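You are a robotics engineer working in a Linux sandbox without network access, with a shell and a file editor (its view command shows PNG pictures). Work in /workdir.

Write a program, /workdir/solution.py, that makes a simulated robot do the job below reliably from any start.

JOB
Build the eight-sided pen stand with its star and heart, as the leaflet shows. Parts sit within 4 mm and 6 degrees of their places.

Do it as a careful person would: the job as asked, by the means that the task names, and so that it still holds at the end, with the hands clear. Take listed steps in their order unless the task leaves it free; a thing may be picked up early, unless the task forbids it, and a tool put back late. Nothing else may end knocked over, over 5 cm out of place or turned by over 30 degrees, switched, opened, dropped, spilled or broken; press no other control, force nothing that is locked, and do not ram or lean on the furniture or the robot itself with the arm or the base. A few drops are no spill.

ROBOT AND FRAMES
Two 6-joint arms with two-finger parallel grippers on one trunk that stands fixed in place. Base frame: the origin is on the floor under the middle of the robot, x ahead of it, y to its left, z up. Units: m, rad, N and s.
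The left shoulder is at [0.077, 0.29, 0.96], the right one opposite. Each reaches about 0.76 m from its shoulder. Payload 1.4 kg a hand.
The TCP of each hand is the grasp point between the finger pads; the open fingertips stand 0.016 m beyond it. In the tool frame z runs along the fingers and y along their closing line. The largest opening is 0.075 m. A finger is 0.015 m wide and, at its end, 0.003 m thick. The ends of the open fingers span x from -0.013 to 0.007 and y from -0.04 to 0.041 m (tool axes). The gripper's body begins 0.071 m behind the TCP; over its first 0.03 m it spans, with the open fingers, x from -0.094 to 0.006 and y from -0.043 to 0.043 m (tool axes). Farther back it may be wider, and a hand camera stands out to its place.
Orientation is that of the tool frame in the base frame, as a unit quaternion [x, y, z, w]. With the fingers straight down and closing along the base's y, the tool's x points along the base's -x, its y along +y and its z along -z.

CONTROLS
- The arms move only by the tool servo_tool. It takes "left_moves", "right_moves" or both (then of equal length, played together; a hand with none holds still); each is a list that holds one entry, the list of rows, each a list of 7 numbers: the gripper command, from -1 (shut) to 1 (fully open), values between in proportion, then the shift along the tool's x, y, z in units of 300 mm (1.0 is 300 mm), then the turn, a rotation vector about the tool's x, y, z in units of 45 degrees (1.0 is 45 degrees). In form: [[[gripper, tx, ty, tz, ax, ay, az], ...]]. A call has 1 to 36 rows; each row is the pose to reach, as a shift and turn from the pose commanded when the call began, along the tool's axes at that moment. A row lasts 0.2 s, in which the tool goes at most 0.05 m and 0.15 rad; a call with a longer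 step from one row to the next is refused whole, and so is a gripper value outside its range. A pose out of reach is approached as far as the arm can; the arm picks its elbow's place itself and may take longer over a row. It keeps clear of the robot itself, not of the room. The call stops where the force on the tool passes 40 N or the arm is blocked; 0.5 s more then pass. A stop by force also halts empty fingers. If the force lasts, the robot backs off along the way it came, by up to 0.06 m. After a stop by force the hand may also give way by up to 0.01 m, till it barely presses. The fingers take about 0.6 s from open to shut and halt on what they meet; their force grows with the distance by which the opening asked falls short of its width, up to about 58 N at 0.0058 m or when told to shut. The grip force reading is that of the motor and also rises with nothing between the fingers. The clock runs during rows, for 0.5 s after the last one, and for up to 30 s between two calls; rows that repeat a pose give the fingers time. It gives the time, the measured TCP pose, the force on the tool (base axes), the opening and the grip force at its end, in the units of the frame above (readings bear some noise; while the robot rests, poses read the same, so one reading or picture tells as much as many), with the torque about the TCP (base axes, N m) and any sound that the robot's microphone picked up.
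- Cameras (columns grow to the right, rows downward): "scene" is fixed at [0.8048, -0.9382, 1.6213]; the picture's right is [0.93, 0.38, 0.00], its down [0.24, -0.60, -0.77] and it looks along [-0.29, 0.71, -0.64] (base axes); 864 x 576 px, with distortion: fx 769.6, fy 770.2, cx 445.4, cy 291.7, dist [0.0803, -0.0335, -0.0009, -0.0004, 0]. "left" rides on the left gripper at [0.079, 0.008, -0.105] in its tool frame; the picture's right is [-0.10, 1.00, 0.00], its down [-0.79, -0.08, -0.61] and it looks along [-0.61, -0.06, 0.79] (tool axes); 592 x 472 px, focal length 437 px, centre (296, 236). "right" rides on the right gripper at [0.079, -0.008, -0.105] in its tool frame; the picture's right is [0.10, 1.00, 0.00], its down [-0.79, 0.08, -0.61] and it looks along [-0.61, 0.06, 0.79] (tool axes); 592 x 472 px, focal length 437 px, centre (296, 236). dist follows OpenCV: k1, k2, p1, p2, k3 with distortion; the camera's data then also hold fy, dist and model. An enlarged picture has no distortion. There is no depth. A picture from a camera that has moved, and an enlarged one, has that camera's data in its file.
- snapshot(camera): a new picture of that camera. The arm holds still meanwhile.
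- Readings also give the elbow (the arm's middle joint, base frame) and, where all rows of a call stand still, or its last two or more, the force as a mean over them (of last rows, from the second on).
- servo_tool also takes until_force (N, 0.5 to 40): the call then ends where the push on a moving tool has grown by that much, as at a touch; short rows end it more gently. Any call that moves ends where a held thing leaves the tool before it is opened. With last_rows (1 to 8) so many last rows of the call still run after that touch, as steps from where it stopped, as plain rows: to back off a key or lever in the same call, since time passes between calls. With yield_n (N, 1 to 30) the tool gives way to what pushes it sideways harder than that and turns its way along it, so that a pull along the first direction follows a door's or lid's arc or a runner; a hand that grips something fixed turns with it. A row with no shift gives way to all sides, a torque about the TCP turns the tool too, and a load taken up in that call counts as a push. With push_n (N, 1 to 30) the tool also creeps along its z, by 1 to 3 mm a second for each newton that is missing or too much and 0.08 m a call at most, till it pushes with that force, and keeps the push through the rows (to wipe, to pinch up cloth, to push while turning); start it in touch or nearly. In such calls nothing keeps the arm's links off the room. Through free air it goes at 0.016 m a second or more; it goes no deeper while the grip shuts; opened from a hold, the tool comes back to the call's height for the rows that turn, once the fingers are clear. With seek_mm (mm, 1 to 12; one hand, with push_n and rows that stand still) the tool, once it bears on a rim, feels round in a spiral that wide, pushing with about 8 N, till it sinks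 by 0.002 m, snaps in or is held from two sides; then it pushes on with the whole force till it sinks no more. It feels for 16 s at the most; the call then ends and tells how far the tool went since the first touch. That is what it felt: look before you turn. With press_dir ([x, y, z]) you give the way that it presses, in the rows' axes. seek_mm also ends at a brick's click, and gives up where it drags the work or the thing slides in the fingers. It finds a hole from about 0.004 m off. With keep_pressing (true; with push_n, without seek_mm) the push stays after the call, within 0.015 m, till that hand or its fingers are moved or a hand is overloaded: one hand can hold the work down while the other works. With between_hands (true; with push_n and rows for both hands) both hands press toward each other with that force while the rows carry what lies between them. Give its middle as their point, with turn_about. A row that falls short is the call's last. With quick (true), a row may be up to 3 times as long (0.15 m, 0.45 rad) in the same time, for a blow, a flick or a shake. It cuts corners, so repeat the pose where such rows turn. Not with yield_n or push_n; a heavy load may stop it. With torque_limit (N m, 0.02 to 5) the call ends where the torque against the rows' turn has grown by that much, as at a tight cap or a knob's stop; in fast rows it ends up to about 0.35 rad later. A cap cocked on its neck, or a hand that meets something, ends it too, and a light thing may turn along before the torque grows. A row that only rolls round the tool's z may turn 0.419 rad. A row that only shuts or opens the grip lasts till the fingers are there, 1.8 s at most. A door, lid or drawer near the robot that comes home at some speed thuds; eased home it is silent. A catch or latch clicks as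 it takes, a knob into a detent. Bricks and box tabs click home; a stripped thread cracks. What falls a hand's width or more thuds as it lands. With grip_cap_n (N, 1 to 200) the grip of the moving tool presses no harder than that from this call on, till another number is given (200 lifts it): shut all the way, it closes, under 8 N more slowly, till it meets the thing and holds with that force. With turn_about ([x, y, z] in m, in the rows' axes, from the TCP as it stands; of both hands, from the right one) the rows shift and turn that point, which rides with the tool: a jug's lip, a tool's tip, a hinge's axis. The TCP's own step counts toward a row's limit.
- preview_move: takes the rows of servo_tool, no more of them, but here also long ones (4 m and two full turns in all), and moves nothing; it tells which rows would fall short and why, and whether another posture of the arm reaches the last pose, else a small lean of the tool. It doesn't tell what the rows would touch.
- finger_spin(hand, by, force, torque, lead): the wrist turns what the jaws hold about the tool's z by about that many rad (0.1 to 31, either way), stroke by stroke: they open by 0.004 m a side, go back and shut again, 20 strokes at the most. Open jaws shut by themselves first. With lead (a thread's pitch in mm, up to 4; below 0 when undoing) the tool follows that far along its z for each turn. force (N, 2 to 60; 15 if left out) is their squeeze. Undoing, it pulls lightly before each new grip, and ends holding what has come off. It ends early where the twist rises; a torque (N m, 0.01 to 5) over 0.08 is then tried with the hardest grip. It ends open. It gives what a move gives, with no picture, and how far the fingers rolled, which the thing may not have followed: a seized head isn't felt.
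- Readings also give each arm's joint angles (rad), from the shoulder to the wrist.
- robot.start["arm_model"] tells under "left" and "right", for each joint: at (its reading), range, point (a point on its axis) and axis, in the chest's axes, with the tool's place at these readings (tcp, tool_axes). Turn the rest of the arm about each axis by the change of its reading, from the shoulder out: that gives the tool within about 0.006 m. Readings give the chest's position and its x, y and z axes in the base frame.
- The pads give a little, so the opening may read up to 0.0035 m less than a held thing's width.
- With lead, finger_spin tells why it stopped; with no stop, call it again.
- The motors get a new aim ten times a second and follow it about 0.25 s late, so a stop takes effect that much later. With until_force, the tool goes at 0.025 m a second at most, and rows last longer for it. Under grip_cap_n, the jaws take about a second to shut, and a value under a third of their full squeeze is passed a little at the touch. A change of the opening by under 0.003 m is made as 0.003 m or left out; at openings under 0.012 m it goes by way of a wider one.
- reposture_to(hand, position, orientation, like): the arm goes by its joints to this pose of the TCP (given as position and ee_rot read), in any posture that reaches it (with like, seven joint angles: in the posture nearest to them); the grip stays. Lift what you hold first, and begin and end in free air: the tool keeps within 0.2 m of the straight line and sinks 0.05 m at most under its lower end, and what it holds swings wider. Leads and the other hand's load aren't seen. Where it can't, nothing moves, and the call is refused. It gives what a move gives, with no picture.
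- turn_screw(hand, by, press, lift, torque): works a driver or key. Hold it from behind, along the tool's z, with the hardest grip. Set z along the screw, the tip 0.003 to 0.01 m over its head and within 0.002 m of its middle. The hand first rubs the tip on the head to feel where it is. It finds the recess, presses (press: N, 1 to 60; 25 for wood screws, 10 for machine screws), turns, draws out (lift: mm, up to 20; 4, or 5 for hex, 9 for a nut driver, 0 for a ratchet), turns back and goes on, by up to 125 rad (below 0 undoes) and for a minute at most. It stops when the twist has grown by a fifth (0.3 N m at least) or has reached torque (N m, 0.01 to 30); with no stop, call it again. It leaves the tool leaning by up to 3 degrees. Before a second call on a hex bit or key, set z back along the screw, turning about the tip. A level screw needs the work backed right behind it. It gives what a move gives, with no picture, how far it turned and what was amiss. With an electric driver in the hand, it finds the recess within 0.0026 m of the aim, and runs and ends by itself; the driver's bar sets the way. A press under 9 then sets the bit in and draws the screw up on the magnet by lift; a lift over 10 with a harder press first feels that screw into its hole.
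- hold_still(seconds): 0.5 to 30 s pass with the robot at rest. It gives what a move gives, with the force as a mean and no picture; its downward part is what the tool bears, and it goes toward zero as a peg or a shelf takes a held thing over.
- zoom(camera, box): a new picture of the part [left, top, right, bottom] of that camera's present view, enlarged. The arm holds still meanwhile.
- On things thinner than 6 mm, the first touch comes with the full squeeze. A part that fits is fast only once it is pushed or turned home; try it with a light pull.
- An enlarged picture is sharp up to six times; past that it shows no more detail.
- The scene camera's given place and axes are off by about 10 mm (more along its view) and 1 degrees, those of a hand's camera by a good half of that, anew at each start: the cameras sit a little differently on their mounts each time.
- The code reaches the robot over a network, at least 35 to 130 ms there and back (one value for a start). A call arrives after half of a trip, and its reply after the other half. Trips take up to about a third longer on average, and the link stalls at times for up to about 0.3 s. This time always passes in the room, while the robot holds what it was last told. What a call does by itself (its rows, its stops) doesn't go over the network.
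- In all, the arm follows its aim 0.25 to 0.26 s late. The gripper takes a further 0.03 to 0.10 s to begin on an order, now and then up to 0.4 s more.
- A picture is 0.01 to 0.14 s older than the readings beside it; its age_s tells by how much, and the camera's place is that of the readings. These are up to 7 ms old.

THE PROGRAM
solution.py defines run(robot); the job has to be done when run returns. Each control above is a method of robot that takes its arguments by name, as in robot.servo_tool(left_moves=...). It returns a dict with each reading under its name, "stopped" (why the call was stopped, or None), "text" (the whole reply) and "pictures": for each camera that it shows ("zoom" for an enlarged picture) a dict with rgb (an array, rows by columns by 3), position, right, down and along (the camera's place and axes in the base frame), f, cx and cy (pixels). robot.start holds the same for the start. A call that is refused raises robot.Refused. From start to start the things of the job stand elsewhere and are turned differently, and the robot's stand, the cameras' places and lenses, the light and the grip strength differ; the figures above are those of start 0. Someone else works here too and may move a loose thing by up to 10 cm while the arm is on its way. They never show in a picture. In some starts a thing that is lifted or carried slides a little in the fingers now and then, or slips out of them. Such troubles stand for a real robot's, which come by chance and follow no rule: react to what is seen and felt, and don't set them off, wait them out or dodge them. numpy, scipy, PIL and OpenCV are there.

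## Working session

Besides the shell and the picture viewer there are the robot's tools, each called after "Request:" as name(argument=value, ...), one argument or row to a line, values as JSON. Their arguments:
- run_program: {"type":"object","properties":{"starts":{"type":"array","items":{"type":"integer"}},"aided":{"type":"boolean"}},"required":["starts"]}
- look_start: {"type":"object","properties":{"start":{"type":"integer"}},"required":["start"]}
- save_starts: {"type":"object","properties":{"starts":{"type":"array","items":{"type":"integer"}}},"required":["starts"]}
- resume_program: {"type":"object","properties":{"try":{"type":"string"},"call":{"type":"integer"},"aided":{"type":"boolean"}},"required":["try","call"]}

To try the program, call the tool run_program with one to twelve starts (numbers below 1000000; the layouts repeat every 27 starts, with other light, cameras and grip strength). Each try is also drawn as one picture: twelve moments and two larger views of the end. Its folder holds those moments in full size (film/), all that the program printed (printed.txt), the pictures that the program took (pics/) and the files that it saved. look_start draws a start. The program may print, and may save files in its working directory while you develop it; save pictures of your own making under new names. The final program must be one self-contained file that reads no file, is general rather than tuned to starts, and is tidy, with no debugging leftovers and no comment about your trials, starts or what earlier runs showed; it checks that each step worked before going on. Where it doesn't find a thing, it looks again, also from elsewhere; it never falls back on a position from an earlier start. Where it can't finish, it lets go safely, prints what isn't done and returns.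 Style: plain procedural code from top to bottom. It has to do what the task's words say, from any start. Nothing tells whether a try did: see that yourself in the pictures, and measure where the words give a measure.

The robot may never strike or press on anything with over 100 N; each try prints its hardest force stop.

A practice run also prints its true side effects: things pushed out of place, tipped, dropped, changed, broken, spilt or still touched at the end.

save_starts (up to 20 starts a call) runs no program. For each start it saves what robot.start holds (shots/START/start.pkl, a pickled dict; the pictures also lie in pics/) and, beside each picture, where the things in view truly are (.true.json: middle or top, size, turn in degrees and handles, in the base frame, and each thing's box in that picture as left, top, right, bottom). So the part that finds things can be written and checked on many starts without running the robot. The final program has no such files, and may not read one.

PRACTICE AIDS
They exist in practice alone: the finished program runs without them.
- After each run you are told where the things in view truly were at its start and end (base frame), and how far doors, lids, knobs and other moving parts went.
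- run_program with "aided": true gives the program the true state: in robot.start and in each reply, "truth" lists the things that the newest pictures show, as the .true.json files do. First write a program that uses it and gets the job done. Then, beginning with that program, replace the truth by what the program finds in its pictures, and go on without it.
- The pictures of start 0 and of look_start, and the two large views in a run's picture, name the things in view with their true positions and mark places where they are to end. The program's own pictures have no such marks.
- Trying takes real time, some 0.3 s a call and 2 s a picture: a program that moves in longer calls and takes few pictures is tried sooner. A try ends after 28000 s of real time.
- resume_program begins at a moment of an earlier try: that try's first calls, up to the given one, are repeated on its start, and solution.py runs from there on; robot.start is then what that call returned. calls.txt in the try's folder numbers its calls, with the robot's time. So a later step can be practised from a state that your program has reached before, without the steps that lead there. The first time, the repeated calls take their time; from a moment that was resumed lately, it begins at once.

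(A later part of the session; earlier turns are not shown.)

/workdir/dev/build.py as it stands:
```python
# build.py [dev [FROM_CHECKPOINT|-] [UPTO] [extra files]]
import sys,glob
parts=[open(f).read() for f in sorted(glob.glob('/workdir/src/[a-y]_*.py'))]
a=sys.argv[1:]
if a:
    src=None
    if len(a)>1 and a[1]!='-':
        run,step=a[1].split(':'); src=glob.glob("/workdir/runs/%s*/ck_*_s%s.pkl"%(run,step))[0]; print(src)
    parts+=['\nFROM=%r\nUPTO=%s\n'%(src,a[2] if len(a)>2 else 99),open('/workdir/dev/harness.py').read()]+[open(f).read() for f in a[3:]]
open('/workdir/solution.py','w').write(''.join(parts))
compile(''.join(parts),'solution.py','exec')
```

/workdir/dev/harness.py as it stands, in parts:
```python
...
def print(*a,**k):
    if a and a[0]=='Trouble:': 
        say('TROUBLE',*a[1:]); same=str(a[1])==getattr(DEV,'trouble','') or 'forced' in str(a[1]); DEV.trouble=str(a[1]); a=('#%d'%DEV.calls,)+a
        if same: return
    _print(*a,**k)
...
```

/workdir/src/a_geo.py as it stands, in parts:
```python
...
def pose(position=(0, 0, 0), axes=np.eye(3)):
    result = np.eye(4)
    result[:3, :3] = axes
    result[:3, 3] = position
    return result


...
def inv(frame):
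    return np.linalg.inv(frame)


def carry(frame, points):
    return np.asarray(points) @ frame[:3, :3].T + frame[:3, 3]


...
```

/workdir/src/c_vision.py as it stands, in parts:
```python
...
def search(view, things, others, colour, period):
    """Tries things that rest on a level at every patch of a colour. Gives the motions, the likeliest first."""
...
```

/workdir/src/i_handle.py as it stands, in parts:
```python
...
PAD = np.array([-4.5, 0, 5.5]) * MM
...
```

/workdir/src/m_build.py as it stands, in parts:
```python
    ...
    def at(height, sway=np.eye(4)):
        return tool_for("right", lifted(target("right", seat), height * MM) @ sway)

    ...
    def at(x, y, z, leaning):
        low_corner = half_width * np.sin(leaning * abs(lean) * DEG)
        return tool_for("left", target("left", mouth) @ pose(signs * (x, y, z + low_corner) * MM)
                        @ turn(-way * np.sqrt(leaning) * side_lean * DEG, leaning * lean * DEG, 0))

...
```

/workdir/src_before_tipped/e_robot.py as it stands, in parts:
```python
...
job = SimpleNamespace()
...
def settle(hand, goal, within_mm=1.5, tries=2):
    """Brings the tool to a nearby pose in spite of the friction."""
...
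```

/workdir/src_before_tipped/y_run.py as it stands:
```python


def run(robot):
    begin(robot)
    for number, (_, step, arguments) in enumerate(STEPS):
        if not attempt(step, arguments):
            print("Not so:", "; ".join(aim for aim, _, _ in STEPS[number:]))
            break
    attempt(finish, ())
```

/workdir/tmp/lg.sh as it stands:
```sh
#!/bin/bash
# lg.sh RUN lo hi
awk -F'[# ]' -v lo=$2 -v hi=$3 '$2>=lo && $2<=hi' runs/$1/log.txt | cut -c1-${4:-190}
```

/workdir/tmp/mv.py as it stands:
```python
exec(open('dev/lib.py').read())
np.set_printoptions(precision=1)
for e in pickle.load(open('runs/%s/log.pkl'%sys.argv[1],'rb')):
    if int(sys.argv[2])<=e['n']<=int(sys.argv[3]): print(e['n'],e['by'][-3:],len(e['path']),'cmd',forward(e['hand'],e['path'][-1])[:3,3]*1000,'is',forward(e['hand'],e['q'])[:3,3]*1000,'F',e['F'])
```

```bash
cd /workdir && cat > tmp/boss.py <<'E'
import glob,re
rows=[]
for f in sorted(glob.glob('runs/0[34]*_start*/log.txt')):
    L=open(f).read().split('\n')
    for i,l in enumerate(L):
        m=re.search(r'pinch base (STUCK)? ?tilt (\d+) off (-?\d+) width ([\d.]+) \((.*)\)',l)
        if m:
            nxt=' '.join(L[i+1:i+3])
            bad='MISS' if m[1] else 'LEFT' if 'left the tool' in nxt else 'FORCE' if 'limit' in nxt else 'STOP' if 'STOP' in nxt else ''
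            rf=next((x for x in L[i+1:i+8] if 'refit base' in x),'')
            rows.append((int(m[2]),int(m[3]),float(m[4]),m[5],bad,f[5:18],rf[-42:]))
print(len(rows),sum(r[4]!='' for r in rows))
import collections
c=collections.Counter((r[0],r[4]) for r in rows); print(sorted(c.items()))
for r in rows:
    if r[4]: print(r)
for r in rows[-25:]:
    if not r[4]: print(r)
E
python3 tmp/boss.py
```

```text
123 16
[((35, ''), 87), ((35, 'FORCE'), 1), ((35, 'MISS'), 10), ((40, ''), 6), ((45, ''), 1), ((50, ''), 5), ((50, 'LEFT'), 1), ((50, 'MISS'), 3), ((55, ''), 7), ((55, 'MISS'), 1), ((60, ''), 1)]
(35, 0, 0.075, '-14.5 0.6 -22.0 | 0.0 0.1 0.1', 'MISS', '033_start56/l', 'ase False 0.05 (0.0 0.0 0.0 | 0.0 0.0 0.0)')
(35, 61, 0.0574, '-0.7 1.9 0.5 | -0.3 -0.2 0.1', 'MISS', '033_start66/l', 'True 0.93 (-0.5 -0.4 -0.0 | 0.0 -0.0 -1.7)')
(35, 61, 0.0574, '0.5 1.0 0.1 | -0.3 -0.3 -0.2', 'MISS', '033_start66/l', ' True 0.93 (0.1 -0.1 -0.0 | 0.0 -0.0 -0.0)')
(35, 0, 0.0575, '0.4 0.9 2.2 | 0.1 -0.6 -0.1', 'MISS', '036_start84/l', 'e True 0.95 (0.1 -0.0 -0.0 | -0.0 0.0 0.0)')
(35, 0, 0.0749, '-15.7 0.0 -21.9 | -0.2 -0.0 -0.2', 'MISS', '040_start140/', ' False 0.24 (0.0 0.0 -0.0 | -0.0 -0.0 0.0)')
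(35, 0, 0.0748, '-14.0 0.4 -20.6 | -0.1 0.0 -0.1', 'MISS', '040_start141/', 'se False 0.11 (0.0 0.0 0.0 | 0.0 -0.0 0.0)')
(35, 0, 0.075, '-14.1 0.5 -20.7 | -0.1 0.1 -0.2', 'MISS', '040_start143/', 'se False 0.26 (0.0 0.0 0.0 | 0.0 0.0 -0.0)')
(35, -30, 0.0475, '1.5 0.2 0.8 | -0.2 0.1 0.1', 'FORCE', '049_start48/l', 'e False 0.14 (0.0 0.0 0.0 | 0.0 -0.0 -0.0)')
(50, 45, 0.0706, '1.7 0.1 2.7 | -0.1 -0.0 0.1', 'MISS', '049_start49/l', ' True 0.93 (0.4 -0.0 -0.0 | 0.0 -0.0 -0.4)')
(35, 0, 0.075, '-13.4 -0.2 -20.1 | -0.0 0.2 0.2', 'MISS', '049_start51/l', 'se False 0.04 (0.0 0.0 0.0 | 0.0 0.0 -0.0)')
(35, 0, 0.0746, '-14.3 -0.6 -20.4 | 0.1 0.2 0.1', 'MISS', '049_start52/l', 'False 0.07 (-0.0 0.0 -0.0 | 0.0 -0.0 -0.0)')
(50, 45, 0.0466, '-1.4 -4.0 -1.8 | 0.5 -0.8 -0.5', 'LEFT', '049_start76/l', 'False 0.12 (-0.0 -0.0 -0.0 | 0.0 -0.0 0.0)')
(35, 15, 0.0746, '-14.2 1.0 -20.9 | -0.0 0.1 -0.2', 'MISS', '049_start76/l', ' False 0.20 (-0.0 0.0 0.0 | -0.0 0.0 -0.0)')
(50, 30, 0.0, '-5.0 -5.9 -4.8 | -0.1 -1.3 0.1', 'MISS', '049_start76/l', 'rue 0.95 (-11.6 -14.5 0.0 | 0.0 -0.0 -3.6)')
(50, 15, 0.0, '-8.7 -2.4 -2.8 | 0.4 -1.2 0.0', 'MISS', '049_start76/l', 'True 0.90 (-9.8 -16.3 0.0 | 0.0 -0.0 -5.1)')
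(55, 15, 0.0, '-8.4 -1.7 -5.1 | -0.5 -0.9 0.4', 'MISS', '049_start76/l', 'e True 0.91 (-2.1 -9.9 0.0 | 0.0 0.0 -4.1)')
(35, 0, 0.0464, '1.1 1.3 -0.3 | -0.0 -0.3 -0.1', '', '049_start47/l', ' True 0.86 (-9.8 -1.5 -0.0 | 0.0 0.0 -2.0)')
(35, 0, 0.0475, '1.7 0.4 1.8 | 0.1 0.1 0.1', '', '049_start48/l', 'True 0.95 (-1.3 -2.5 -0.0 | -0.0 0.0 -7.0)')
(45, 30, 0.0472, '1.0 -1.2 0.7 | 0.2 -0.2 0.2', '', '049_start49/l', 'True 0.97 (-3.5 -2.2 -0.0 | 0.0 -0.0 11.0)')
(35, 30, 0.0468, '1.0 -1.8 1.2 | 0.2 -0.3 -0.1', '', '049_start49/l', 'e True 0.86 (-5.5 -4.3 -0.0 | 0.0 0.0 9.1)')
(35, 0, 0.0464, '0.6 1.1 0.6 | -0.3 0.0 0.1', '', '049_start49/l', 'e True 0.90 (-3.1 -2.9 -0.0 | 0.0 0.0 2.3)')
(35, -15, 0.0477, '0.2 0.2 1.7 | -0.2 -0.1 0.3', '', '049_start50/l', 'e False 0.42 (-0.0 0.0 0.0 | 0.0 -0.0 0.0)')
(35, 0, 0.0474, '2.1 1.1 1.1 | -0.1 -0.1 0.0', '', '049_start50/l', ' True 0.92 (-1.7 3.8 -0.0 | -0.0 0.0 -1.7)')
(35, 0, 0.0465, '-0.0 0.3 1.3 | -0.1 -0.1 0.0', '', '049_start51/l', ' True 0.85 (5.8 -6.5 -0.0 | -0.0 0.0 -3.8)')
(55, -30, 0.047, '1.0 1.6 0.1 | -0.2 -0.1 0.2', '', '049_start52/l', ' True 0.95 (-2.7 -3.9 0.0 | 0.0 -0.0 -8.3)')
(35, 0, 0.047, '1.0 -0.3 0.5 | 0.2 -0.2 0.0', '', '049_start52/l', 'rue 0.91 (-12.1 -11.1 0.0 | 0.0 -0.0 -4.1)')
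(35, 0, 0.047, '0.2 0.0 0.5 | -0.1 -0.3 0.1', '', '049_start52/l', ' True 0.92 (-8.0 -8.0 0.0 | 0.0 -0.0 -2.2)')
(35, -15, 0.0474, '1.5 0.3 0.1 | -0.0 0.0 0.2', '', '049_start53/l', 'e True 0.92 (2.7 3.4 -0.0 | -0.0 0.0 -6.9)')
(60, 0, 0.0464, '-0.6 -3.4 0.5 | 0.4 -0.6 -0.0', '', '049_start76/l', 'se True 0.85 (-6.1 2.5 -0.0 | 0.0 0.0 1.7)')
(35, 0, 0.0464, '0.4 -0.2 0.2 | 0.2 0.0 -0.1', '', '049_start76/l', ' True 0.92 (-11.1 -5.7 -0.0 | 0.0 0.0 3.0)')
(35, -15, 0.048, '0.4 1.8 1.3 | -0.4 -0.2 0.1', '', '049_start77/l', ' False 0.40 (-0.0 0.0 0.0 | -0.0 -0.0 0.0)')
(35, 0, 0.0476, '0.5 -0.6 0.9 | 0.1 -0.1 0.1', '', '049_start77/l', 'e True 0.91 (-2.4 2.3 0.0 | -0.0 0.0 -1.8)')
```

```bash
cd /workdir && cat src/m_build.py src/y_run.py; grep -n "TROUBLE\|=====" runs/049_start47/log.txt | tail -8
```

```text
# ---------------------------------------------------------------- the leaflet's steps

MOUTH, SEAT_DEPTH, RIM_SEAT = 29.6 * MM, 16 * MM, 117 * MM
SLOTS = dict(star=shift(-78 * MM, 24 * MM, MOUTH), heart=shift(-78 * MM, -24 * MM, MOUTH))
SIDE_STEPS = (-0.4, -0.4, -1.4, 0.6, -0.4, -2.4, 1.6, -1.4, 0.6)


def pocket(angle):
    """The mouth of the pocket that lies in this direction (degrees) from the ring's middle, in the base's axes."""
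    return turn(z=angle * DEG) @ shift(32.05 * MM, 0, MOUTH) @ turn(z=90 * DEG)


def target(hand, seat):
    """A place on the base, turned to suit the way that the hand holds its load."""
    arm = job.arms[hand]
    return facing(hand, arm.load, arm.hold, job.poses["base"] @ seat)


def offset_from(hand, seat):
    """Where the load is from a place on the base, in mm."""
    return (inv(target(hand, seat)) @ load_pose(hand))[:3, 3] / MM


def slouch(name, seat):
    """Measures a part that was let go in its seat. Gives its pose, and how far (m) its middle lies from its place."""
    hand = "left" if job.kinds[name] in STICKS else "right"
    spread = [1 * MM, 1 * MM, 2 * MM, 3 * DEG, 3 * DEG, 1 * DEG] if hand == "left" else [4 * MM] * 3 + [3 * DEG] * 3
    seen = measure(hand, name, seat, 6 * MM, spread, seat)
    if seen is None:
        return None, np.inf
    middle = shift(z=middle_of(job.kinds[name]))
    return seen, gap_between(seen @ middle, seat @ middle)[0] + max(lean_of(seen) - 5 * DEG, 0)


def centre_load(hand, seat):
    """Stands the load straight on the floor of its seat. Gives whether it is in that seat."""
    arm = job.arms[hand]
    for number, within_mm in enumerate((1.2, 1.2, 2, 2.5, 2.5)):
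        hidden = not measure_load(hand, 2 * MM, needed=False)
        foot = offset_from(hand, seat)
        top = inv(target(hand, seat)) @ load_pose(hand) @ shift(z=carry(inv(arm.hold), PAD)[2])
        if hidden or number == 4 or np.hypot(*foot[:2]) > 3.5 or (np.hypot(*top[:2, 3]) < within_mm * MM and foot[2] < 1.5):
            return np.hypot(*foot[:2]) <= 3.5 and foot[2] < 6
        nudge(hand, tool_for(hand, lifted(target(hand, seat), -0.5 * MM)))


def seat_load(hand, seat, width):
    """Lets go of the load in its seat and makes sure that it stays there. Gives False if it is not in the seat yet.

    An ornament or a rim that sags to one side as the fingers open is taken and straightened again.
    The fingers first follow an ornament that leans along them, so that they get the same hold on it as before.
    """
    arm = job.arms[hand]
    name, hold = arm.load, arm.hold
    for again in (True, True, False):
        if not centre_load(hand, seat):
            return False
        if name not in (*SLOTS, "rim") or not again:
            break
        grip(hand, width)
        place = target(hand, seat)
        seen, far = slouch(name, place)
        if far < 2 * MM:
            break
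        if name in SLOTS and seen is not None and abs(rotvec(inv(place) @ seen)[1]) > 1.5 * DEG:
            leaning = place @ turn(y=rotvec(inv(place) @ seen)[1])
            nudge(hand, leaning @ inv(hold))
            arm.hold = inv(tool(hand)) @ leaning
        grip(hand, 0, GRIPS[name][2])
        measure_load(hand, 8 * MM)
    job.stands_in[name] = "base"
    let_go(hand, width, target(hand, seat))
    seen, far = slouch(name, job.poses[name])
    if seen is None:
        raise Stuck(f"the {job.kinds[name]} part is lost")
    if far > 3.9 * MM:
        job.poses[name] = seen
        raise Stuck(f"the {job.kinds[name]} part sits crooked")
    job.fitted.add(name)
    return True


def stave_outside(rim):
    """Whether one of the staves looks more like standing outside the rim than inside it."""
    views = stand_views(["scene", "left"], points_of([("rim", rim)]), 2 * MM, things_of(standing("base")) + [("rim", rim)])
    top = np.array([(x, 0, z) for x in range(-6, 7, 2) for z in range(100, 111, 2)]) * MM
    inside = [(("plain", "green")[k % 2], job.poses["base"] @ lifted(pocket(45 * k), -SEAT_DEPTH)) for k in range(8)]
    for kind, frame in inside:
        leaning = frame @ turn(x=5 * DEG)
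        others = [("rim", rim)] + things_of(["liner"]) + [stave for stave in inside if stave[1] is not frame]
        points = np.r_[carry(frame, top), carry(leaning, top)]
        if sum(gain(view, points, [(kind, leaning)] + others, [(kind, frame)] + others) for view in views) > 0.29:
            return True
    return False


def lower_onto(seat, free):
    """Lowers the right hand's load onto a seat, from the height (mm) at which it is free of it.

    The rim goes down a little off the middle, so that the fingertip in it passes inside the staves' tops.
    """
    name = job.arms["right"].load
    aside = pose(carry(inv(job.arms["right"].hold), PAD) * (-0.1, -0.1, 0)) if name == "rim" else np.eye(4)

    def at(height, sway=np.eye(4)):
        return tool_for("right", lifted(target("right", seat), height * MM) @ sway)

    park("left")
    travel("right", raised("right", at(free), 0.03, 0))
    measure_load("right", 8 * MM)
    for _ in range(6):
        settle("right", at(free + 9))
        measure_load("right", 3 * MM)
        if np.hypot(*offset_from("right", seat)[:2]) > 2.5:
            continue
        if name == "rim":
            sways = wobble()
            step_through("right", at(free + 7, sways[0]), at(free - 3, sways[0]))
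            play("right", [joints_for("right", at(free - 3, sway))[0] for sway in sways])
            step_through("right", at(free - 3, aside), pace=0.002)
        step_through("right", at(free - 6, aside), pace=0.002)
        if offset_from("right", seat)[2] > free - 2:
            settle("right", at(free - 6, aside), tries=1)
        if offset_from("right", seat)[2] < free - 2:
            step_through("right", at(1, aside), at(-2), pace=0.002)
            measure_load("right", 3 * MM)
            down = offset_from("right", seat)[2] < 3 and not (name == "rim" and stave_outside(load_pose("right")))
            if down and seat_load("right", seat, GRIPS[name][0] * MM):
                return
        step_through("right", lifted(tool("right"), 0.012))
    raise Stuck(f"the {name} does not go down on its seat")


def insert(mouth, way):
    """Puts the foot of the left hand's load into a narrow hole, coming from one side of it (way).

    The part leans, lands with the low corner of its foot in the hole, and is pushed on till the rest follows.
    It leans to that side as well, so that the fingertips pass the tops of its neighbours.
    """
    _, half_width, lean, side_lean, release = STICKS[job.kinds[job.arms["left"].load]]
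    signs = np.array([np.sign(lean), way, 1])

    def at(x, y, z, leaning):
        low_corner = half_width * np.sin(leaning * abs(lean) * DEG)
        return tool_for("left", target("left", mouth) @ pose(signs * (x, y, z + low_corner) * MM)
                        @ turn(-way * np.sqrt(leaning) * side_lean * DEG, leaning * lean * DEG, 0))

    def foot():
        return signs * offset_from("left", mouth)

    park("right")
    travel("left", raised("left", at(-3, 32, 0, 1), 0.026, 0))
    step_through("left", at(-3, 22, 20, 1))
    measure_load("left", 8 * MM)
    for side in SIDE_STEPS:
        step_through("left", at(-3, side + 7, 13, 1), pace=0.005)
        for _ in range(3):
            nudge("left", at(-3, side, 8, 1))
            measure_load("left", 3 * MM, needed=False)
            if abs(foot()[0] + 3) < 2.5 and abs(foot()[1] - side) < 0.8:
                break
        nudge("left", at(-2.5, side, -3, 1))
        for push in (1.5, 4.5, 7.5):
            if foot()[0] < 0.5 and foot()[2] > -3:
                step_through("left", at(push, side, -5, 0.9), pace=0.001)
        if foot()[2] > -3:
            step_through("left", at(1, side, -8, 0.6), pace=0.002)
        if foot()[2] < -2.5:
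            step_through("left", at(0, 0, -10, 0.2), at(0, 0, -17, 0))
            if foot()[2] < -8 and seat_load("left", lifted(mouth, -SEAT_DEPTH), release * MM):
                return
            step_through("left", lifted(tool("left"), (2 - foot()[2]) * MM))
        step_through("left", at(-3, side, 10, 1), pace=0.004)
    raise Stuck(f"the {job.kinds[job.arms['left'].load]} part does not go into its hole")


def place_base():
    """Brings the base beside the holder, at the nearer of the two turns for the plain staves."""
    locate("base")
    job.turns = sorted(PLAIN_TURNS, key=lambda block: gap_between(job.poses["base"], work_pose(block))[1]) + GREEN_TURNS
    bring_base(job.turns[0])


def fit_ring(name, block, height, free):
    """Puts the liner or the rim on, by way of a better place on the table if it can't be taken where it is."""
    park("left")
    bring_base(job.turns[block])
    seat = job.poses["base"] @ shift(z=height)
    if not job.arms["right"].load:
        locate(name)
        if choose_grasp("right", name, seat) is None:
            set_aside(name, [job.poses["base"]])
        pick("right", [name], seat)
    lower_onto(shift(z=height), free)
    park("right")


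def fit_stave(number):
    """Turns the base so that the next pocket suits the left hand, and sets a stave of that pocket's colour in it."""
    block, outward = job.turns[number // 2], (1, -1)[number % 2]
    kind = "plain" if block in PLAIN_TURNS else "green"
    mouth = pocket(90 * outward - block - 180)
    bring_base(block)
    names = [name for name in STAVES if job.kinds[name] == kind and name not in job.fitted]
    fetch(names, job.poses["base"] @ lifted(mouth, -SEAT_DEPTH))
    insert(mouth, outward)


def fit_ornament(name):
    locate("base")
    fetch([name], job.poses["base"] @ lifted(SLOTS[name], -SEAT_DEPTH))
    insert(SLOTS[name], -1)


STEPS = [("find the parts", survey, ()),
         ("bring the base into reach", place_base, ()),
         ("put on the liner", fit_ring, ("liner", 0, MOUTH, 12)),
         *[(f"set stave {number + 1}", fit_stave, (number,)) for number in range(8)],
         ("put on the rim", fit_ring, ("rim", -1, RIM_SEAT, 11)),
         ("set the star", fit_ornament, ("star",)),
         ("set the heart", fit_ornament, ("heart",))]


def regroup():
    """After a mishap: draws the hands back, and lays down a stick that is held by its edges."""
    for hand, arm in job.arms.items():
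        if arm.load and opening(hand) < 0.4 * GRIPS[job.kinds[arm.load]][1] * MM:
            arm.load = None
        if not arm.load and arm.grip == -1:
            grip(hand, min(opening(hand) + 0.02, FULL_OPENING))
    for hand, arm in sorted(job.arms.items(), key=lambda entry: entry[1].load is not None):
        here = tool(hand)
        if here[2, 3] < 0.95:
            step_through(hand, raised(hand, here, 0.025, 0), raised(hand, here, 0.05, 0), pace=0.006)
        park(hand)
    for hand, arm in job.arms.items():
        if arm.load and arm.load not in RADIUS and opening(hand) > 7 * MM:
            lay_down(hand)


def finish():
    """Leaves both hands empty and clear."""
    regroup()
    for hand, arm in job.arms.items():
        if arm.load in RADIUS:
            set_aside(arm.load, [job.poses["base"]])
        elif arm.load:
            lay_down(hand)


def attempt(step, arguments):
    """Does a step, and again after a mishap. Gives whether it is done."""
    for number in range(8):
        try:
            if number:
                regroup()
            step(*arguments)
            return True
        except (Stuck, job.robot.Refused, ValueError) as trouble:
            print("Trouble:", trouble)
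    return False


def run(robot):
    begin(robot)
    not_done = []
    for task, step, arguments in STEPS:
        if not_done or not attempt(step, arguments):
            not_done.append(task)
    if not attempt(finish, ()):
        not_done.append("draw the hands clear")
    print("Not done: " + "; ".join(not_done) if not_done else "The pen stand is built.")
165:#242 ===== 7 set stave 5 455s
208:#303 ===== 8 set stave 6 558s
235:#337 ===== 9 set stave 7 611s
269:#386 ===== 10 set stave 8 698s
294:#415 ===== 11 put on the rim 750s
323:#489 TROUBLE the rim does not go down on its seat
339:#520 ===== 12 set the star 1079s
389:#586 ===== 13 set the heart 1164s
```

```bash
cd /workdir && bash tmp/lg.sh 049_start47 415 520 170; python3 tmp/mv.py 049_start47 430 460
```

```text
#415   confirm stave 6 [95.4 97.5 91.6] (0.5 0.0 0.3 | -0.3 -0.0 0.1) err [ 0.1 -0.4 -0.7]
#415 TRUTH cali r0 a143 z30 t0, plst r34 a1 z14 t3, grst r31 a44 z14 t0, plst r33 a-89 z14 t1, grst r34 a-45 z14 t3, plst r34 a89 z14 t3, grst r31 a-134 z14 t0, plst r34 
#415 ===== 11 put on the rim 750s
#418   refit base True 0.96 (-0.0 -0.1 0.0 | -0.0 0.0 -0.0)
#419   refit rim True 0.94 (-0.0 0.0 -0.0 | -0.0 -0.0 -0.1)
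#420   refit rim True 0.94 (0.0 0.0 -0.0 | -0.0 -0.0 -0.0)
#425   refit rim True 0.87 (0.1 0.1 -0.0 | -0.0 0.0 0.1)
#427   pinch rim  tilt 45 off -35 width 0.013 (2.2 -0.7 1.6 | 0.1 -0.2 -0.1)
#431   measure  [95.2 86.8 92.9] change (-3.2 1.5 2.4 | 0.9 -3.6 0.8) err [ 0.4 -0.6 -0.8] at (-4.3 0.9 40.9 | 0.6 -3.3 0.3)
#435   measure  [95.4 88.3 89. ] change (0.4 -0.3 0.3 | -0.0 -0.6 0.1) err [ 0.5 -0.5 -1.3] at (-0.9 -1.1 16.4 | -0.3 -0.3 0.0)
#435     offset [-0.9 -1.1 16.4] F [0.9 1.1 0. ]
#440     offset [ 4.7  4.1 10.8] F [1.4 0.8 2.5]
#441     offset [ 3.5  3.2 11. ] F [ 1.  -0.2  1.2]
#446   measure  [97.1 86.7 88.2] change (0.4 -0.3 -0.5 | 0.0 -0.1 0.1) err [-0.1 -0.1 -1.4] at (-0.4 0.1 17.3 | -0.0 -0.0 0.2)
#446     offset [-0.4  0.1 17.3] F [ 0.   0.3 -1.1]
#451     offset [3.3 4.  9.9] F [0.5 0.8 2.4]
#452     offset [ 3.8  4.6 10.9] F [-2.1 -0.6  0.7]
#457   measure  [96.9 87.7 85.3] change (0.2 -0.1 0.2 | 0.0 -0.2 0.1) err [ 0.5 -1.1 -1.1] at (-1.8 -0.5 17.6 | -0.0 0.3 0.3)
#457     offset [-1.8 -0.5 17.6] F [-1.2  1.7 -0.8]
#462     offset [ 3.9  3.8 10.4] F [1.4 0.3 2.9]
#463     offset [ 4.9  3.6 11.4] F [-1.2  0.3  0.3]
#468   measure  [96.9 87.9 86.1] change (-0.0 -0.2 -0.2 | -0.0 -0.5 0.1) err [-0.1 -0.4 -1.2] at (-2.6 -0.7 18.5 | -0.0 -0.0 0.3)
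#468     offset [-2.6 -0.7 18.5] F [-1.9 -1.1 -0.5]
#471   measure  [96.9 87.  86. ] change (0.1 -0.9 0.1 | 0.0 -0.0 0.1) err [ 0.2 -0.5 -0.9] at (-0.1 -0.4 18.8 | -0.2 0.2 0.2)
#471     offset [-0.1 -0.4 18.8] F [ 0.   0.  -0.9]
#476     offset [ 3.9  4.7 10. ] F [1.5 0.9 2.7]
#477     offset [ 3.6  4.7 10.5] F [0.3 0.1 0.5]
#482   measure  [96.5 87.  85.7] change (0.1 0.9 -0.4 | -0.2 -0.4 0.0) err [ 0.4 -1.  -1.5] at (0.3 0.1 18.2 | -0.2 0.0 -0.0)
#482     offset [ 0.3  0.1 18.2] F [ 0.8  1.3 -1.8]
#487     offset [ 4.3  3.8 10.1] F [0.3 0.8 1.2]
#488     offset [ 2.3  3.3 10.2] F [-0.7 -0.2  0.8]
#489 TROUBLE the rim does not go down on its seat
#489 REGROUP
#492   refit base True 0.97 (-0.0 -0.0 0.0 | -0.0 0.0 0.0)
#495   measure  [97.4 87.7 89. ] change (0.2 -1.8 0.8 | 0.0 -0.0 -0.0) err [-0.1 -0.2 -1.4] at (1.1 -2.4 40.3 | -0.3 0.1 -0.1)
#499   measure  [97.1 88.1 86.1] change (-0.4 1.9 -0.8 | -0.1 -0.1 0.0) err [-0.1 -0.5 -0.9] at (-1.0 1.8 17.8 | -0.2 0.1 0.1)
#499     offset [-1.   1.8 17.8] F [ 0.1  0.5 -1.2]
#504     offset [-1.   2.9  2.8] F [0.8 0.8 1. ]
#504     offset [-1.   2.9  2.8] F [0.8 0.8 1. ]
#507   measure  [98.  88.  89.3] change (0.4 0.5 0.7 | -0.1 -0.2 0.0) err [ 0.3 -1.  -1. ] at (0.5 1.3 -0.3 | 0.3 -0.4 -0.2)
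#507     offset [ 0.5  1.3 -0.3] F [-0.2  1.8  1. ]
#509   outside False
#511   measure  [97.8 88.5 89.7] change (-0.0 -0.0 -0.0 | -0.0 0.1 0.0) err [ 0.3 -1.  -1.1] at (0.5 1.2 -0.4 | 0.2 -0.4 -0.2)
#511     offset [ 0.5  1.2 -0.4] F [-0.2  1.8  1. ]
#514   confirm rim [97.1 89.1 89.8] (0.2 1.4 -0.5 | -0.1 -0.5 -0.2) err [-0.  -0.8 -1.2]
#518   confirm rim [96.7 89.4 93.4] (0.1 1.5 -0.4 | -0.2 -0.1 -0.6) err [-0.  -0.7 -1.1]
#520 TRUTH cali r0 a143 z30 t0, eiri r2 a86 z117 t0, plst r30 a1 z14 t2, grst r30 a43 z14 t1, plst r31 a-90 z14 t1, grst r30 a-45 z14 t2, plst r32 a90 z14 t0, grst r31 a-
#520 ===== 12 set the star 1079s
432 ['g', 'lower_onto', 'settle'] 23 cmd [509.7 -40.8 905.3] is [507.4 -40.9 902. ] F [2.  1.6 0. ]
433 ['g', 'lower_onto', 'settle'] 21 cmd [510.4 -40.8 906.6] is [508.  -42.  901.5] F [0.9 1.1 0. ]
436 ['lower_onto', 'step_through', 'play'] 19 cmd [518.1 -39.9 882.8] is [517.  -39.7 891. ] F [0.2 0.6 0. ]
438 ['g', 'lower_onto', 'play'] 38 cmd [503.6 -40.1 905.2] is [502.1 -40.3 896.6] F [2.8 2.  1. ]
439 ['lower_onto', 'step_through', 'play'] 21 cmd [510.  -37.5 889.7] is [508.7 -38.  895.6] F [-0.4 -0.9  1.5]
440 ['lower_onto', 'step_through', 'play'] 3 cmd [508.9 -38.2 882.1] is [512.1 -35.9 895.7] F [1.4 0.8 2.5]
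441 ['g', 'lower_onto', 'settle'] 21 cmd [509.7 -36.7 892.7] is [511.  -37.  895.9] F [ 1.  -0.2  1.2]
442 ['lower_onto', 'step_through', 'play'] 5 cmd [512.1 -35.2 919.5] is [509.2 -38.1 904.9] F [ 0.1  0.4 -1.4]
443 ['g', 'lower_onto', 'settle'] 21 cmd [509.3 -40.3 905.4] is [507.4 -42.4 902.1] F [-0.8 -0.3 -0.5]
444 ['g', 'lower_onto', 'settle'] 21 cmd [509.9 -39.7 906.5] is [508.1 -40.5 902.8] F [ 0.   0.3 -1.1]
447 ['lower_onto', 'step_through', 'play'] 18 cmd [517.3 -39.3 883. ] is [518.8 -36.9 893.7] F [1.  1.2 2.6]
449 ['g', 'lower_onto', 'play'] 38 cmd [502.8 -39.4 905.3] is [501.5 -39.8 896.7] F [ 3.2  2.1 -0.1]
450 ['lower_onto', 'step_through', 'play'] 21 cmd [509.2 -36.8 889.9] is [507.9 -37.4 895.3] F [-3.  -1.1  1.3]
451 ['lower_onto', 'step_through', 'play'] 3 cmd [508.1 -37.5 882.2] is [510.3 -35.9 895.4] F [0.5 0.8 2.4]
452 ['g', 'lower_onto', 'settle'] 21 cmd [508.9 -36.1 892.8] is [510.4 -35.4 896.4] F [-2.1 -0.6  0.7]
453 ['lower_onto', 'step_through', 'play'] 5 cmd [511.6 -34.4 919.5] is [508.5 -36.3 903.8] F [-0.5  0.3 -2. ]
454 ['g', 'lower_onto', 'settle'] 21 cmd [508.6 -40.3 905.5] is [506.1 -40.8 901.5] F [-1.8 -0.4 -0.6]
455 ['g', 'lower_onto', 'settle'] 21 cmd [509.4 -40.2 907.1] is [506.8 -41.3 902.9] F [-1.2  1.7 -0.8]
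458 ['lower_onto', 'step_through', 'play'] 18 cmd [517.4 -39.6 883. ] is [520.5 -37.2 893.7] F [1.  1.2 1.5]
460 ['g', 'lower_onto', 'play'] 38 cmd [503.  -39.7 905.3] is [501.3 -39.4 896.7] F [ 3.2  2.1 -0.2]
```

```bash
cd /workdir && python3 - <<'E'
import re
p='src/m_build.py'; s=open(p).read()
old1='''    The rim goes down a little off the middle, so that the fingertip in it passes inside the staves' tops.
    """
    name = job.arms["right"].load
    aside = pose(carry(inv(job.arms["right"].hold), PAD) * (-0.1, -0.1, 0)) if name == "rim" else np.eye(4)
'''
new1='''    The rim goes down a little off the middle, so that the fingertip in it passes inside the staves' tops,
    and by other amounts if it lands on them.
    """
    name = job.arms["right"].load
    off_finger = carry(inv(job.arms["right"].hold), PAD) * (-1, -1, 0) * (name == "rim")
'''
old2='''    for _ in range(6):
        settle("right", at(free + 9))
'''
new2='''    for share in (0.1, 0.1, 0.04, 0.1, 0.04, 0.0):
        aside = pose(share * off_finger)
        settle("right", at(free + 9))
'''
assert old1 in s and old2 in s
open(p,'w').write(s.replace(old1,new1).replace(old2,new2))
E
python3 dev/build.py dev 049_start47:11 12
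```

```text
/workdir/runs/049_start47/ck_415_s11.pkl
```

Request:
resume_program(
  try="049_start47",
  call=415,
  aided=true,
)

```text
start 47: the program ran to its end; ended at 782 s after 64 calls; force stops 0; side effects: none; picture: runs/051_start47/film.png
truly, at the start (base frame, m): pen stand base middle [0.641, -0.149, 0.76], turned 122.0 degrees; card liner middle [0.78, -0.065, 0.776], turned -35.0 degrees; eight-sided rim middle [0.537, 0.017, 0.749], turned -92.0 degrees; card star middle [0.464, 0.203, 0.814], turned -46.0 degrees; card heart middle [0.505, 0.159, 0.784], turned -46.0 degrees; plain stave middle [0.331, 0.07, 0.803], turned -46.0 degrees; green stave middle [0.364, 0.102, 0.803], turned -46.0 degrees; plain stave middle [0.402, 0.063, 0.803], turned -46.0 degrees; green stave middle [0.369, 0.031, 0.803], turned -46.0 degrees; plain stave middle [0.435, 0.095, 0.803], turned -46.0 degrees; green stave middle [0.397, 0.134, 0.803], turned -46.0 degrees; plain stave middle [0.43, 0.166, 0.803], turned -46.0 degrees; green stave middle [0.468, 0.127, 0.803], turned -46.0 degrees; stave holder middle [0.414, 0.113, 0.75], turned -46.0 degrees; pen stand leaflet middle [0.734, 0.182, 0.873], turned -45.0 degrees
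truly, at the end (base frame, m): pen stand base middle [0.48, -0.023, 0.76], turned 13.0 degrees; card liner middle [0.505, -0.016, 0.806], turned -156.0 degrees; eight-sided rim middle [0.505, -0.016, 0.866], turned -77.0 degrees; card star middle [0.465, 0.205, 0.814], turned -46.0 degrees; card heart middle [0.504, 0.16, 0.784], turned -46.0 degrees; plain stave middle [0.534, -0.01, 0.811], turned -77.0 degrees; green stave middle [0.522, 0.009, 0.811], turned -32.0 degrees; plain stave middle [0.512, -0.046, 0.811], turned -167.0 degrees; green stave middle [0.53, -0.033, 0.811], turned -122.0 degrees; plain stave middle [0.498, 0.014, 0.811], turned -167.0 degrees; green stave middle [0.489, -0.044, 0.811], turned -32.0 degrees; plain stave middle [0.474, -0.024, 0.811], turned -77.0 degrees; green stave middle [0.479, 0.0, 0.811], turned -122.0 degrees; stave holder middle [0.413, 0.113, 0.75], turned -46.0 degrees
#479 FINAL 10 parts; off: ['grst r29 a-46 z14 t2']
#479 end 615s
```

```bash
cd /workdir && grep "offset\|outside" runs/051_start47/log.txt | cut -c1-80; python3 dev/build.py && cp solution.py final_v2.py && sed -n 1,40p solution.py && grep -n "open(\|pickle\|truth\|print(" solution.py; python3 -m pyflakes solution.py 2>/dev/null; grep -n "#" solution.py | cut -c1-170
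```

```text
#434     offset [-0.2 -1.3 19.1] F [0.1 0.2 0. ]
#439     offset [-0.5  2.4  2.8] F [0.8 0.2 1.3]
#439     offset [-0.5  2.4  2.8] F [0.8 0.2 1.3]
#442     offset [4.  3.3 0.1] F [0.  0.7 2.6]
#444   outside False
#446     offset [3.9 3.3 0.1] F [0.  0.7 2.6]
#451     offset [-0.3 -1.4 17.7] F [-1.1 -0.7 -0.7]
#456     offset [-0.1  3.4  4.3] F [ 1.2 -0.2  1.2]
#456     offset [-0.1  3.4  4.3] F [ 1.2 -0.2  1.2]
#459     offset [ 0.7  2.  -0.4] F [ 0.  -0.6  1.7]
#461   outside False
#463     offset [ 0.7  2.  -0.5] F [ 0.  -0.6  1.7]
#466     offset [ 1.1  1.4 -0.5] F [-1.  -0.9  1.1]
#469     offset [-0.4  0.4  0. ] F [-4.2 -2.6 -0.6]
"""Builds the eight-sided pen stand: liner, four plain staves, four green staves, rim, star and heart.

The parts are found by matching their shapes with the pictures. The right hand slides and turns the base and fits the
liner and the rim; the left hand sets the staves, the star and the heart. The job begins at run(), at the end of the file.
"""

from itertools import product
from types import SimpleNamespace

import cv2
import numpy as np
from scipy.optimize import least_squares
from scipy.spatial import cKDTree
from scipy.spatial.transform import Rotation

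MM = 0.001
DEG = np.pi / 180
UP = np.array([0.0, 0.0, 1.0])


# ---------------------------------------------------------------- poses

def rot(vector):
    return Rotation.from_rotvec(vector).as_matrix()


def rotvec(matrix):
    return Rotation.from_matrix(matrix[:3, :3]).as_rotvec()


def pose(position=(0, 0, 0), axes=np.eye(3)):
    result = np.eye(4)
    result[:3, :3] = axes
    result[:3, 3] = position
    return result


def shift(x=0.0, y=0.0, z=0.0):
    return pose((x, y, z))

1893:            print("Trouble:", trouble)
1905:    print("Not done: " + "; ".join(not_done) if not_done else "The pen stand is built.")
21:# ---------------------------------------------------------------- poses
79:# ---------------------------------------------------------------- shapes of the parts (outlines in mm)
180:# ---------------------------------------------------------------- matching shapes with pictures
181:# A view holds a picture, its colour classes and its camera. A thing is a pair (kind, pose).
450:# ---------------------------------------------------------------- the arms' geometry and its errors
457:# An arm's errors: six joint offsets, the shift and turn of its camera, the shift and turn of its foot.
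511:# ---------------------------------------------------------------- moving the arms
669:# ---------------------------------------------------------------- keeping clear of things
776:# ---------------------------------------------------------------- looking, and learning the arms' errors
933:# ---------------------------------------------------------------- the free part of the table
975:# ---------------------------------------------------------------- getting ready
1048:# ---------------------------------------------------------------- taking hold, measuring what is held, letting go
1051:# For each kind of thing: the opening to come down with, its width between the fingers (mm), and the squeeze (N).
1053:# For each part that goes into a hole: how high it is gripped, half its foot's width (mm), its lean on entering
1054:# (degrees, forward and sideways), and the opening to let go with (mm).
1227:# ---------------------------------------------------------------- sliding and turning the base
1228:# The left hand sets staves whose faces lie along its arm, so the base is turned for each pair of pockets.
1229:# A turn of the base is told by the direction of its block, counted from the left arm's direction.
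1438:# ---------------------------------------------------------------- taking up a stick that has fallen
1439:# Lying, it can be held only by its edges. So the right hand takes it up and passes it to the left one.
1632:# ---------------------------------------------------------------- the leaflet's steps
```

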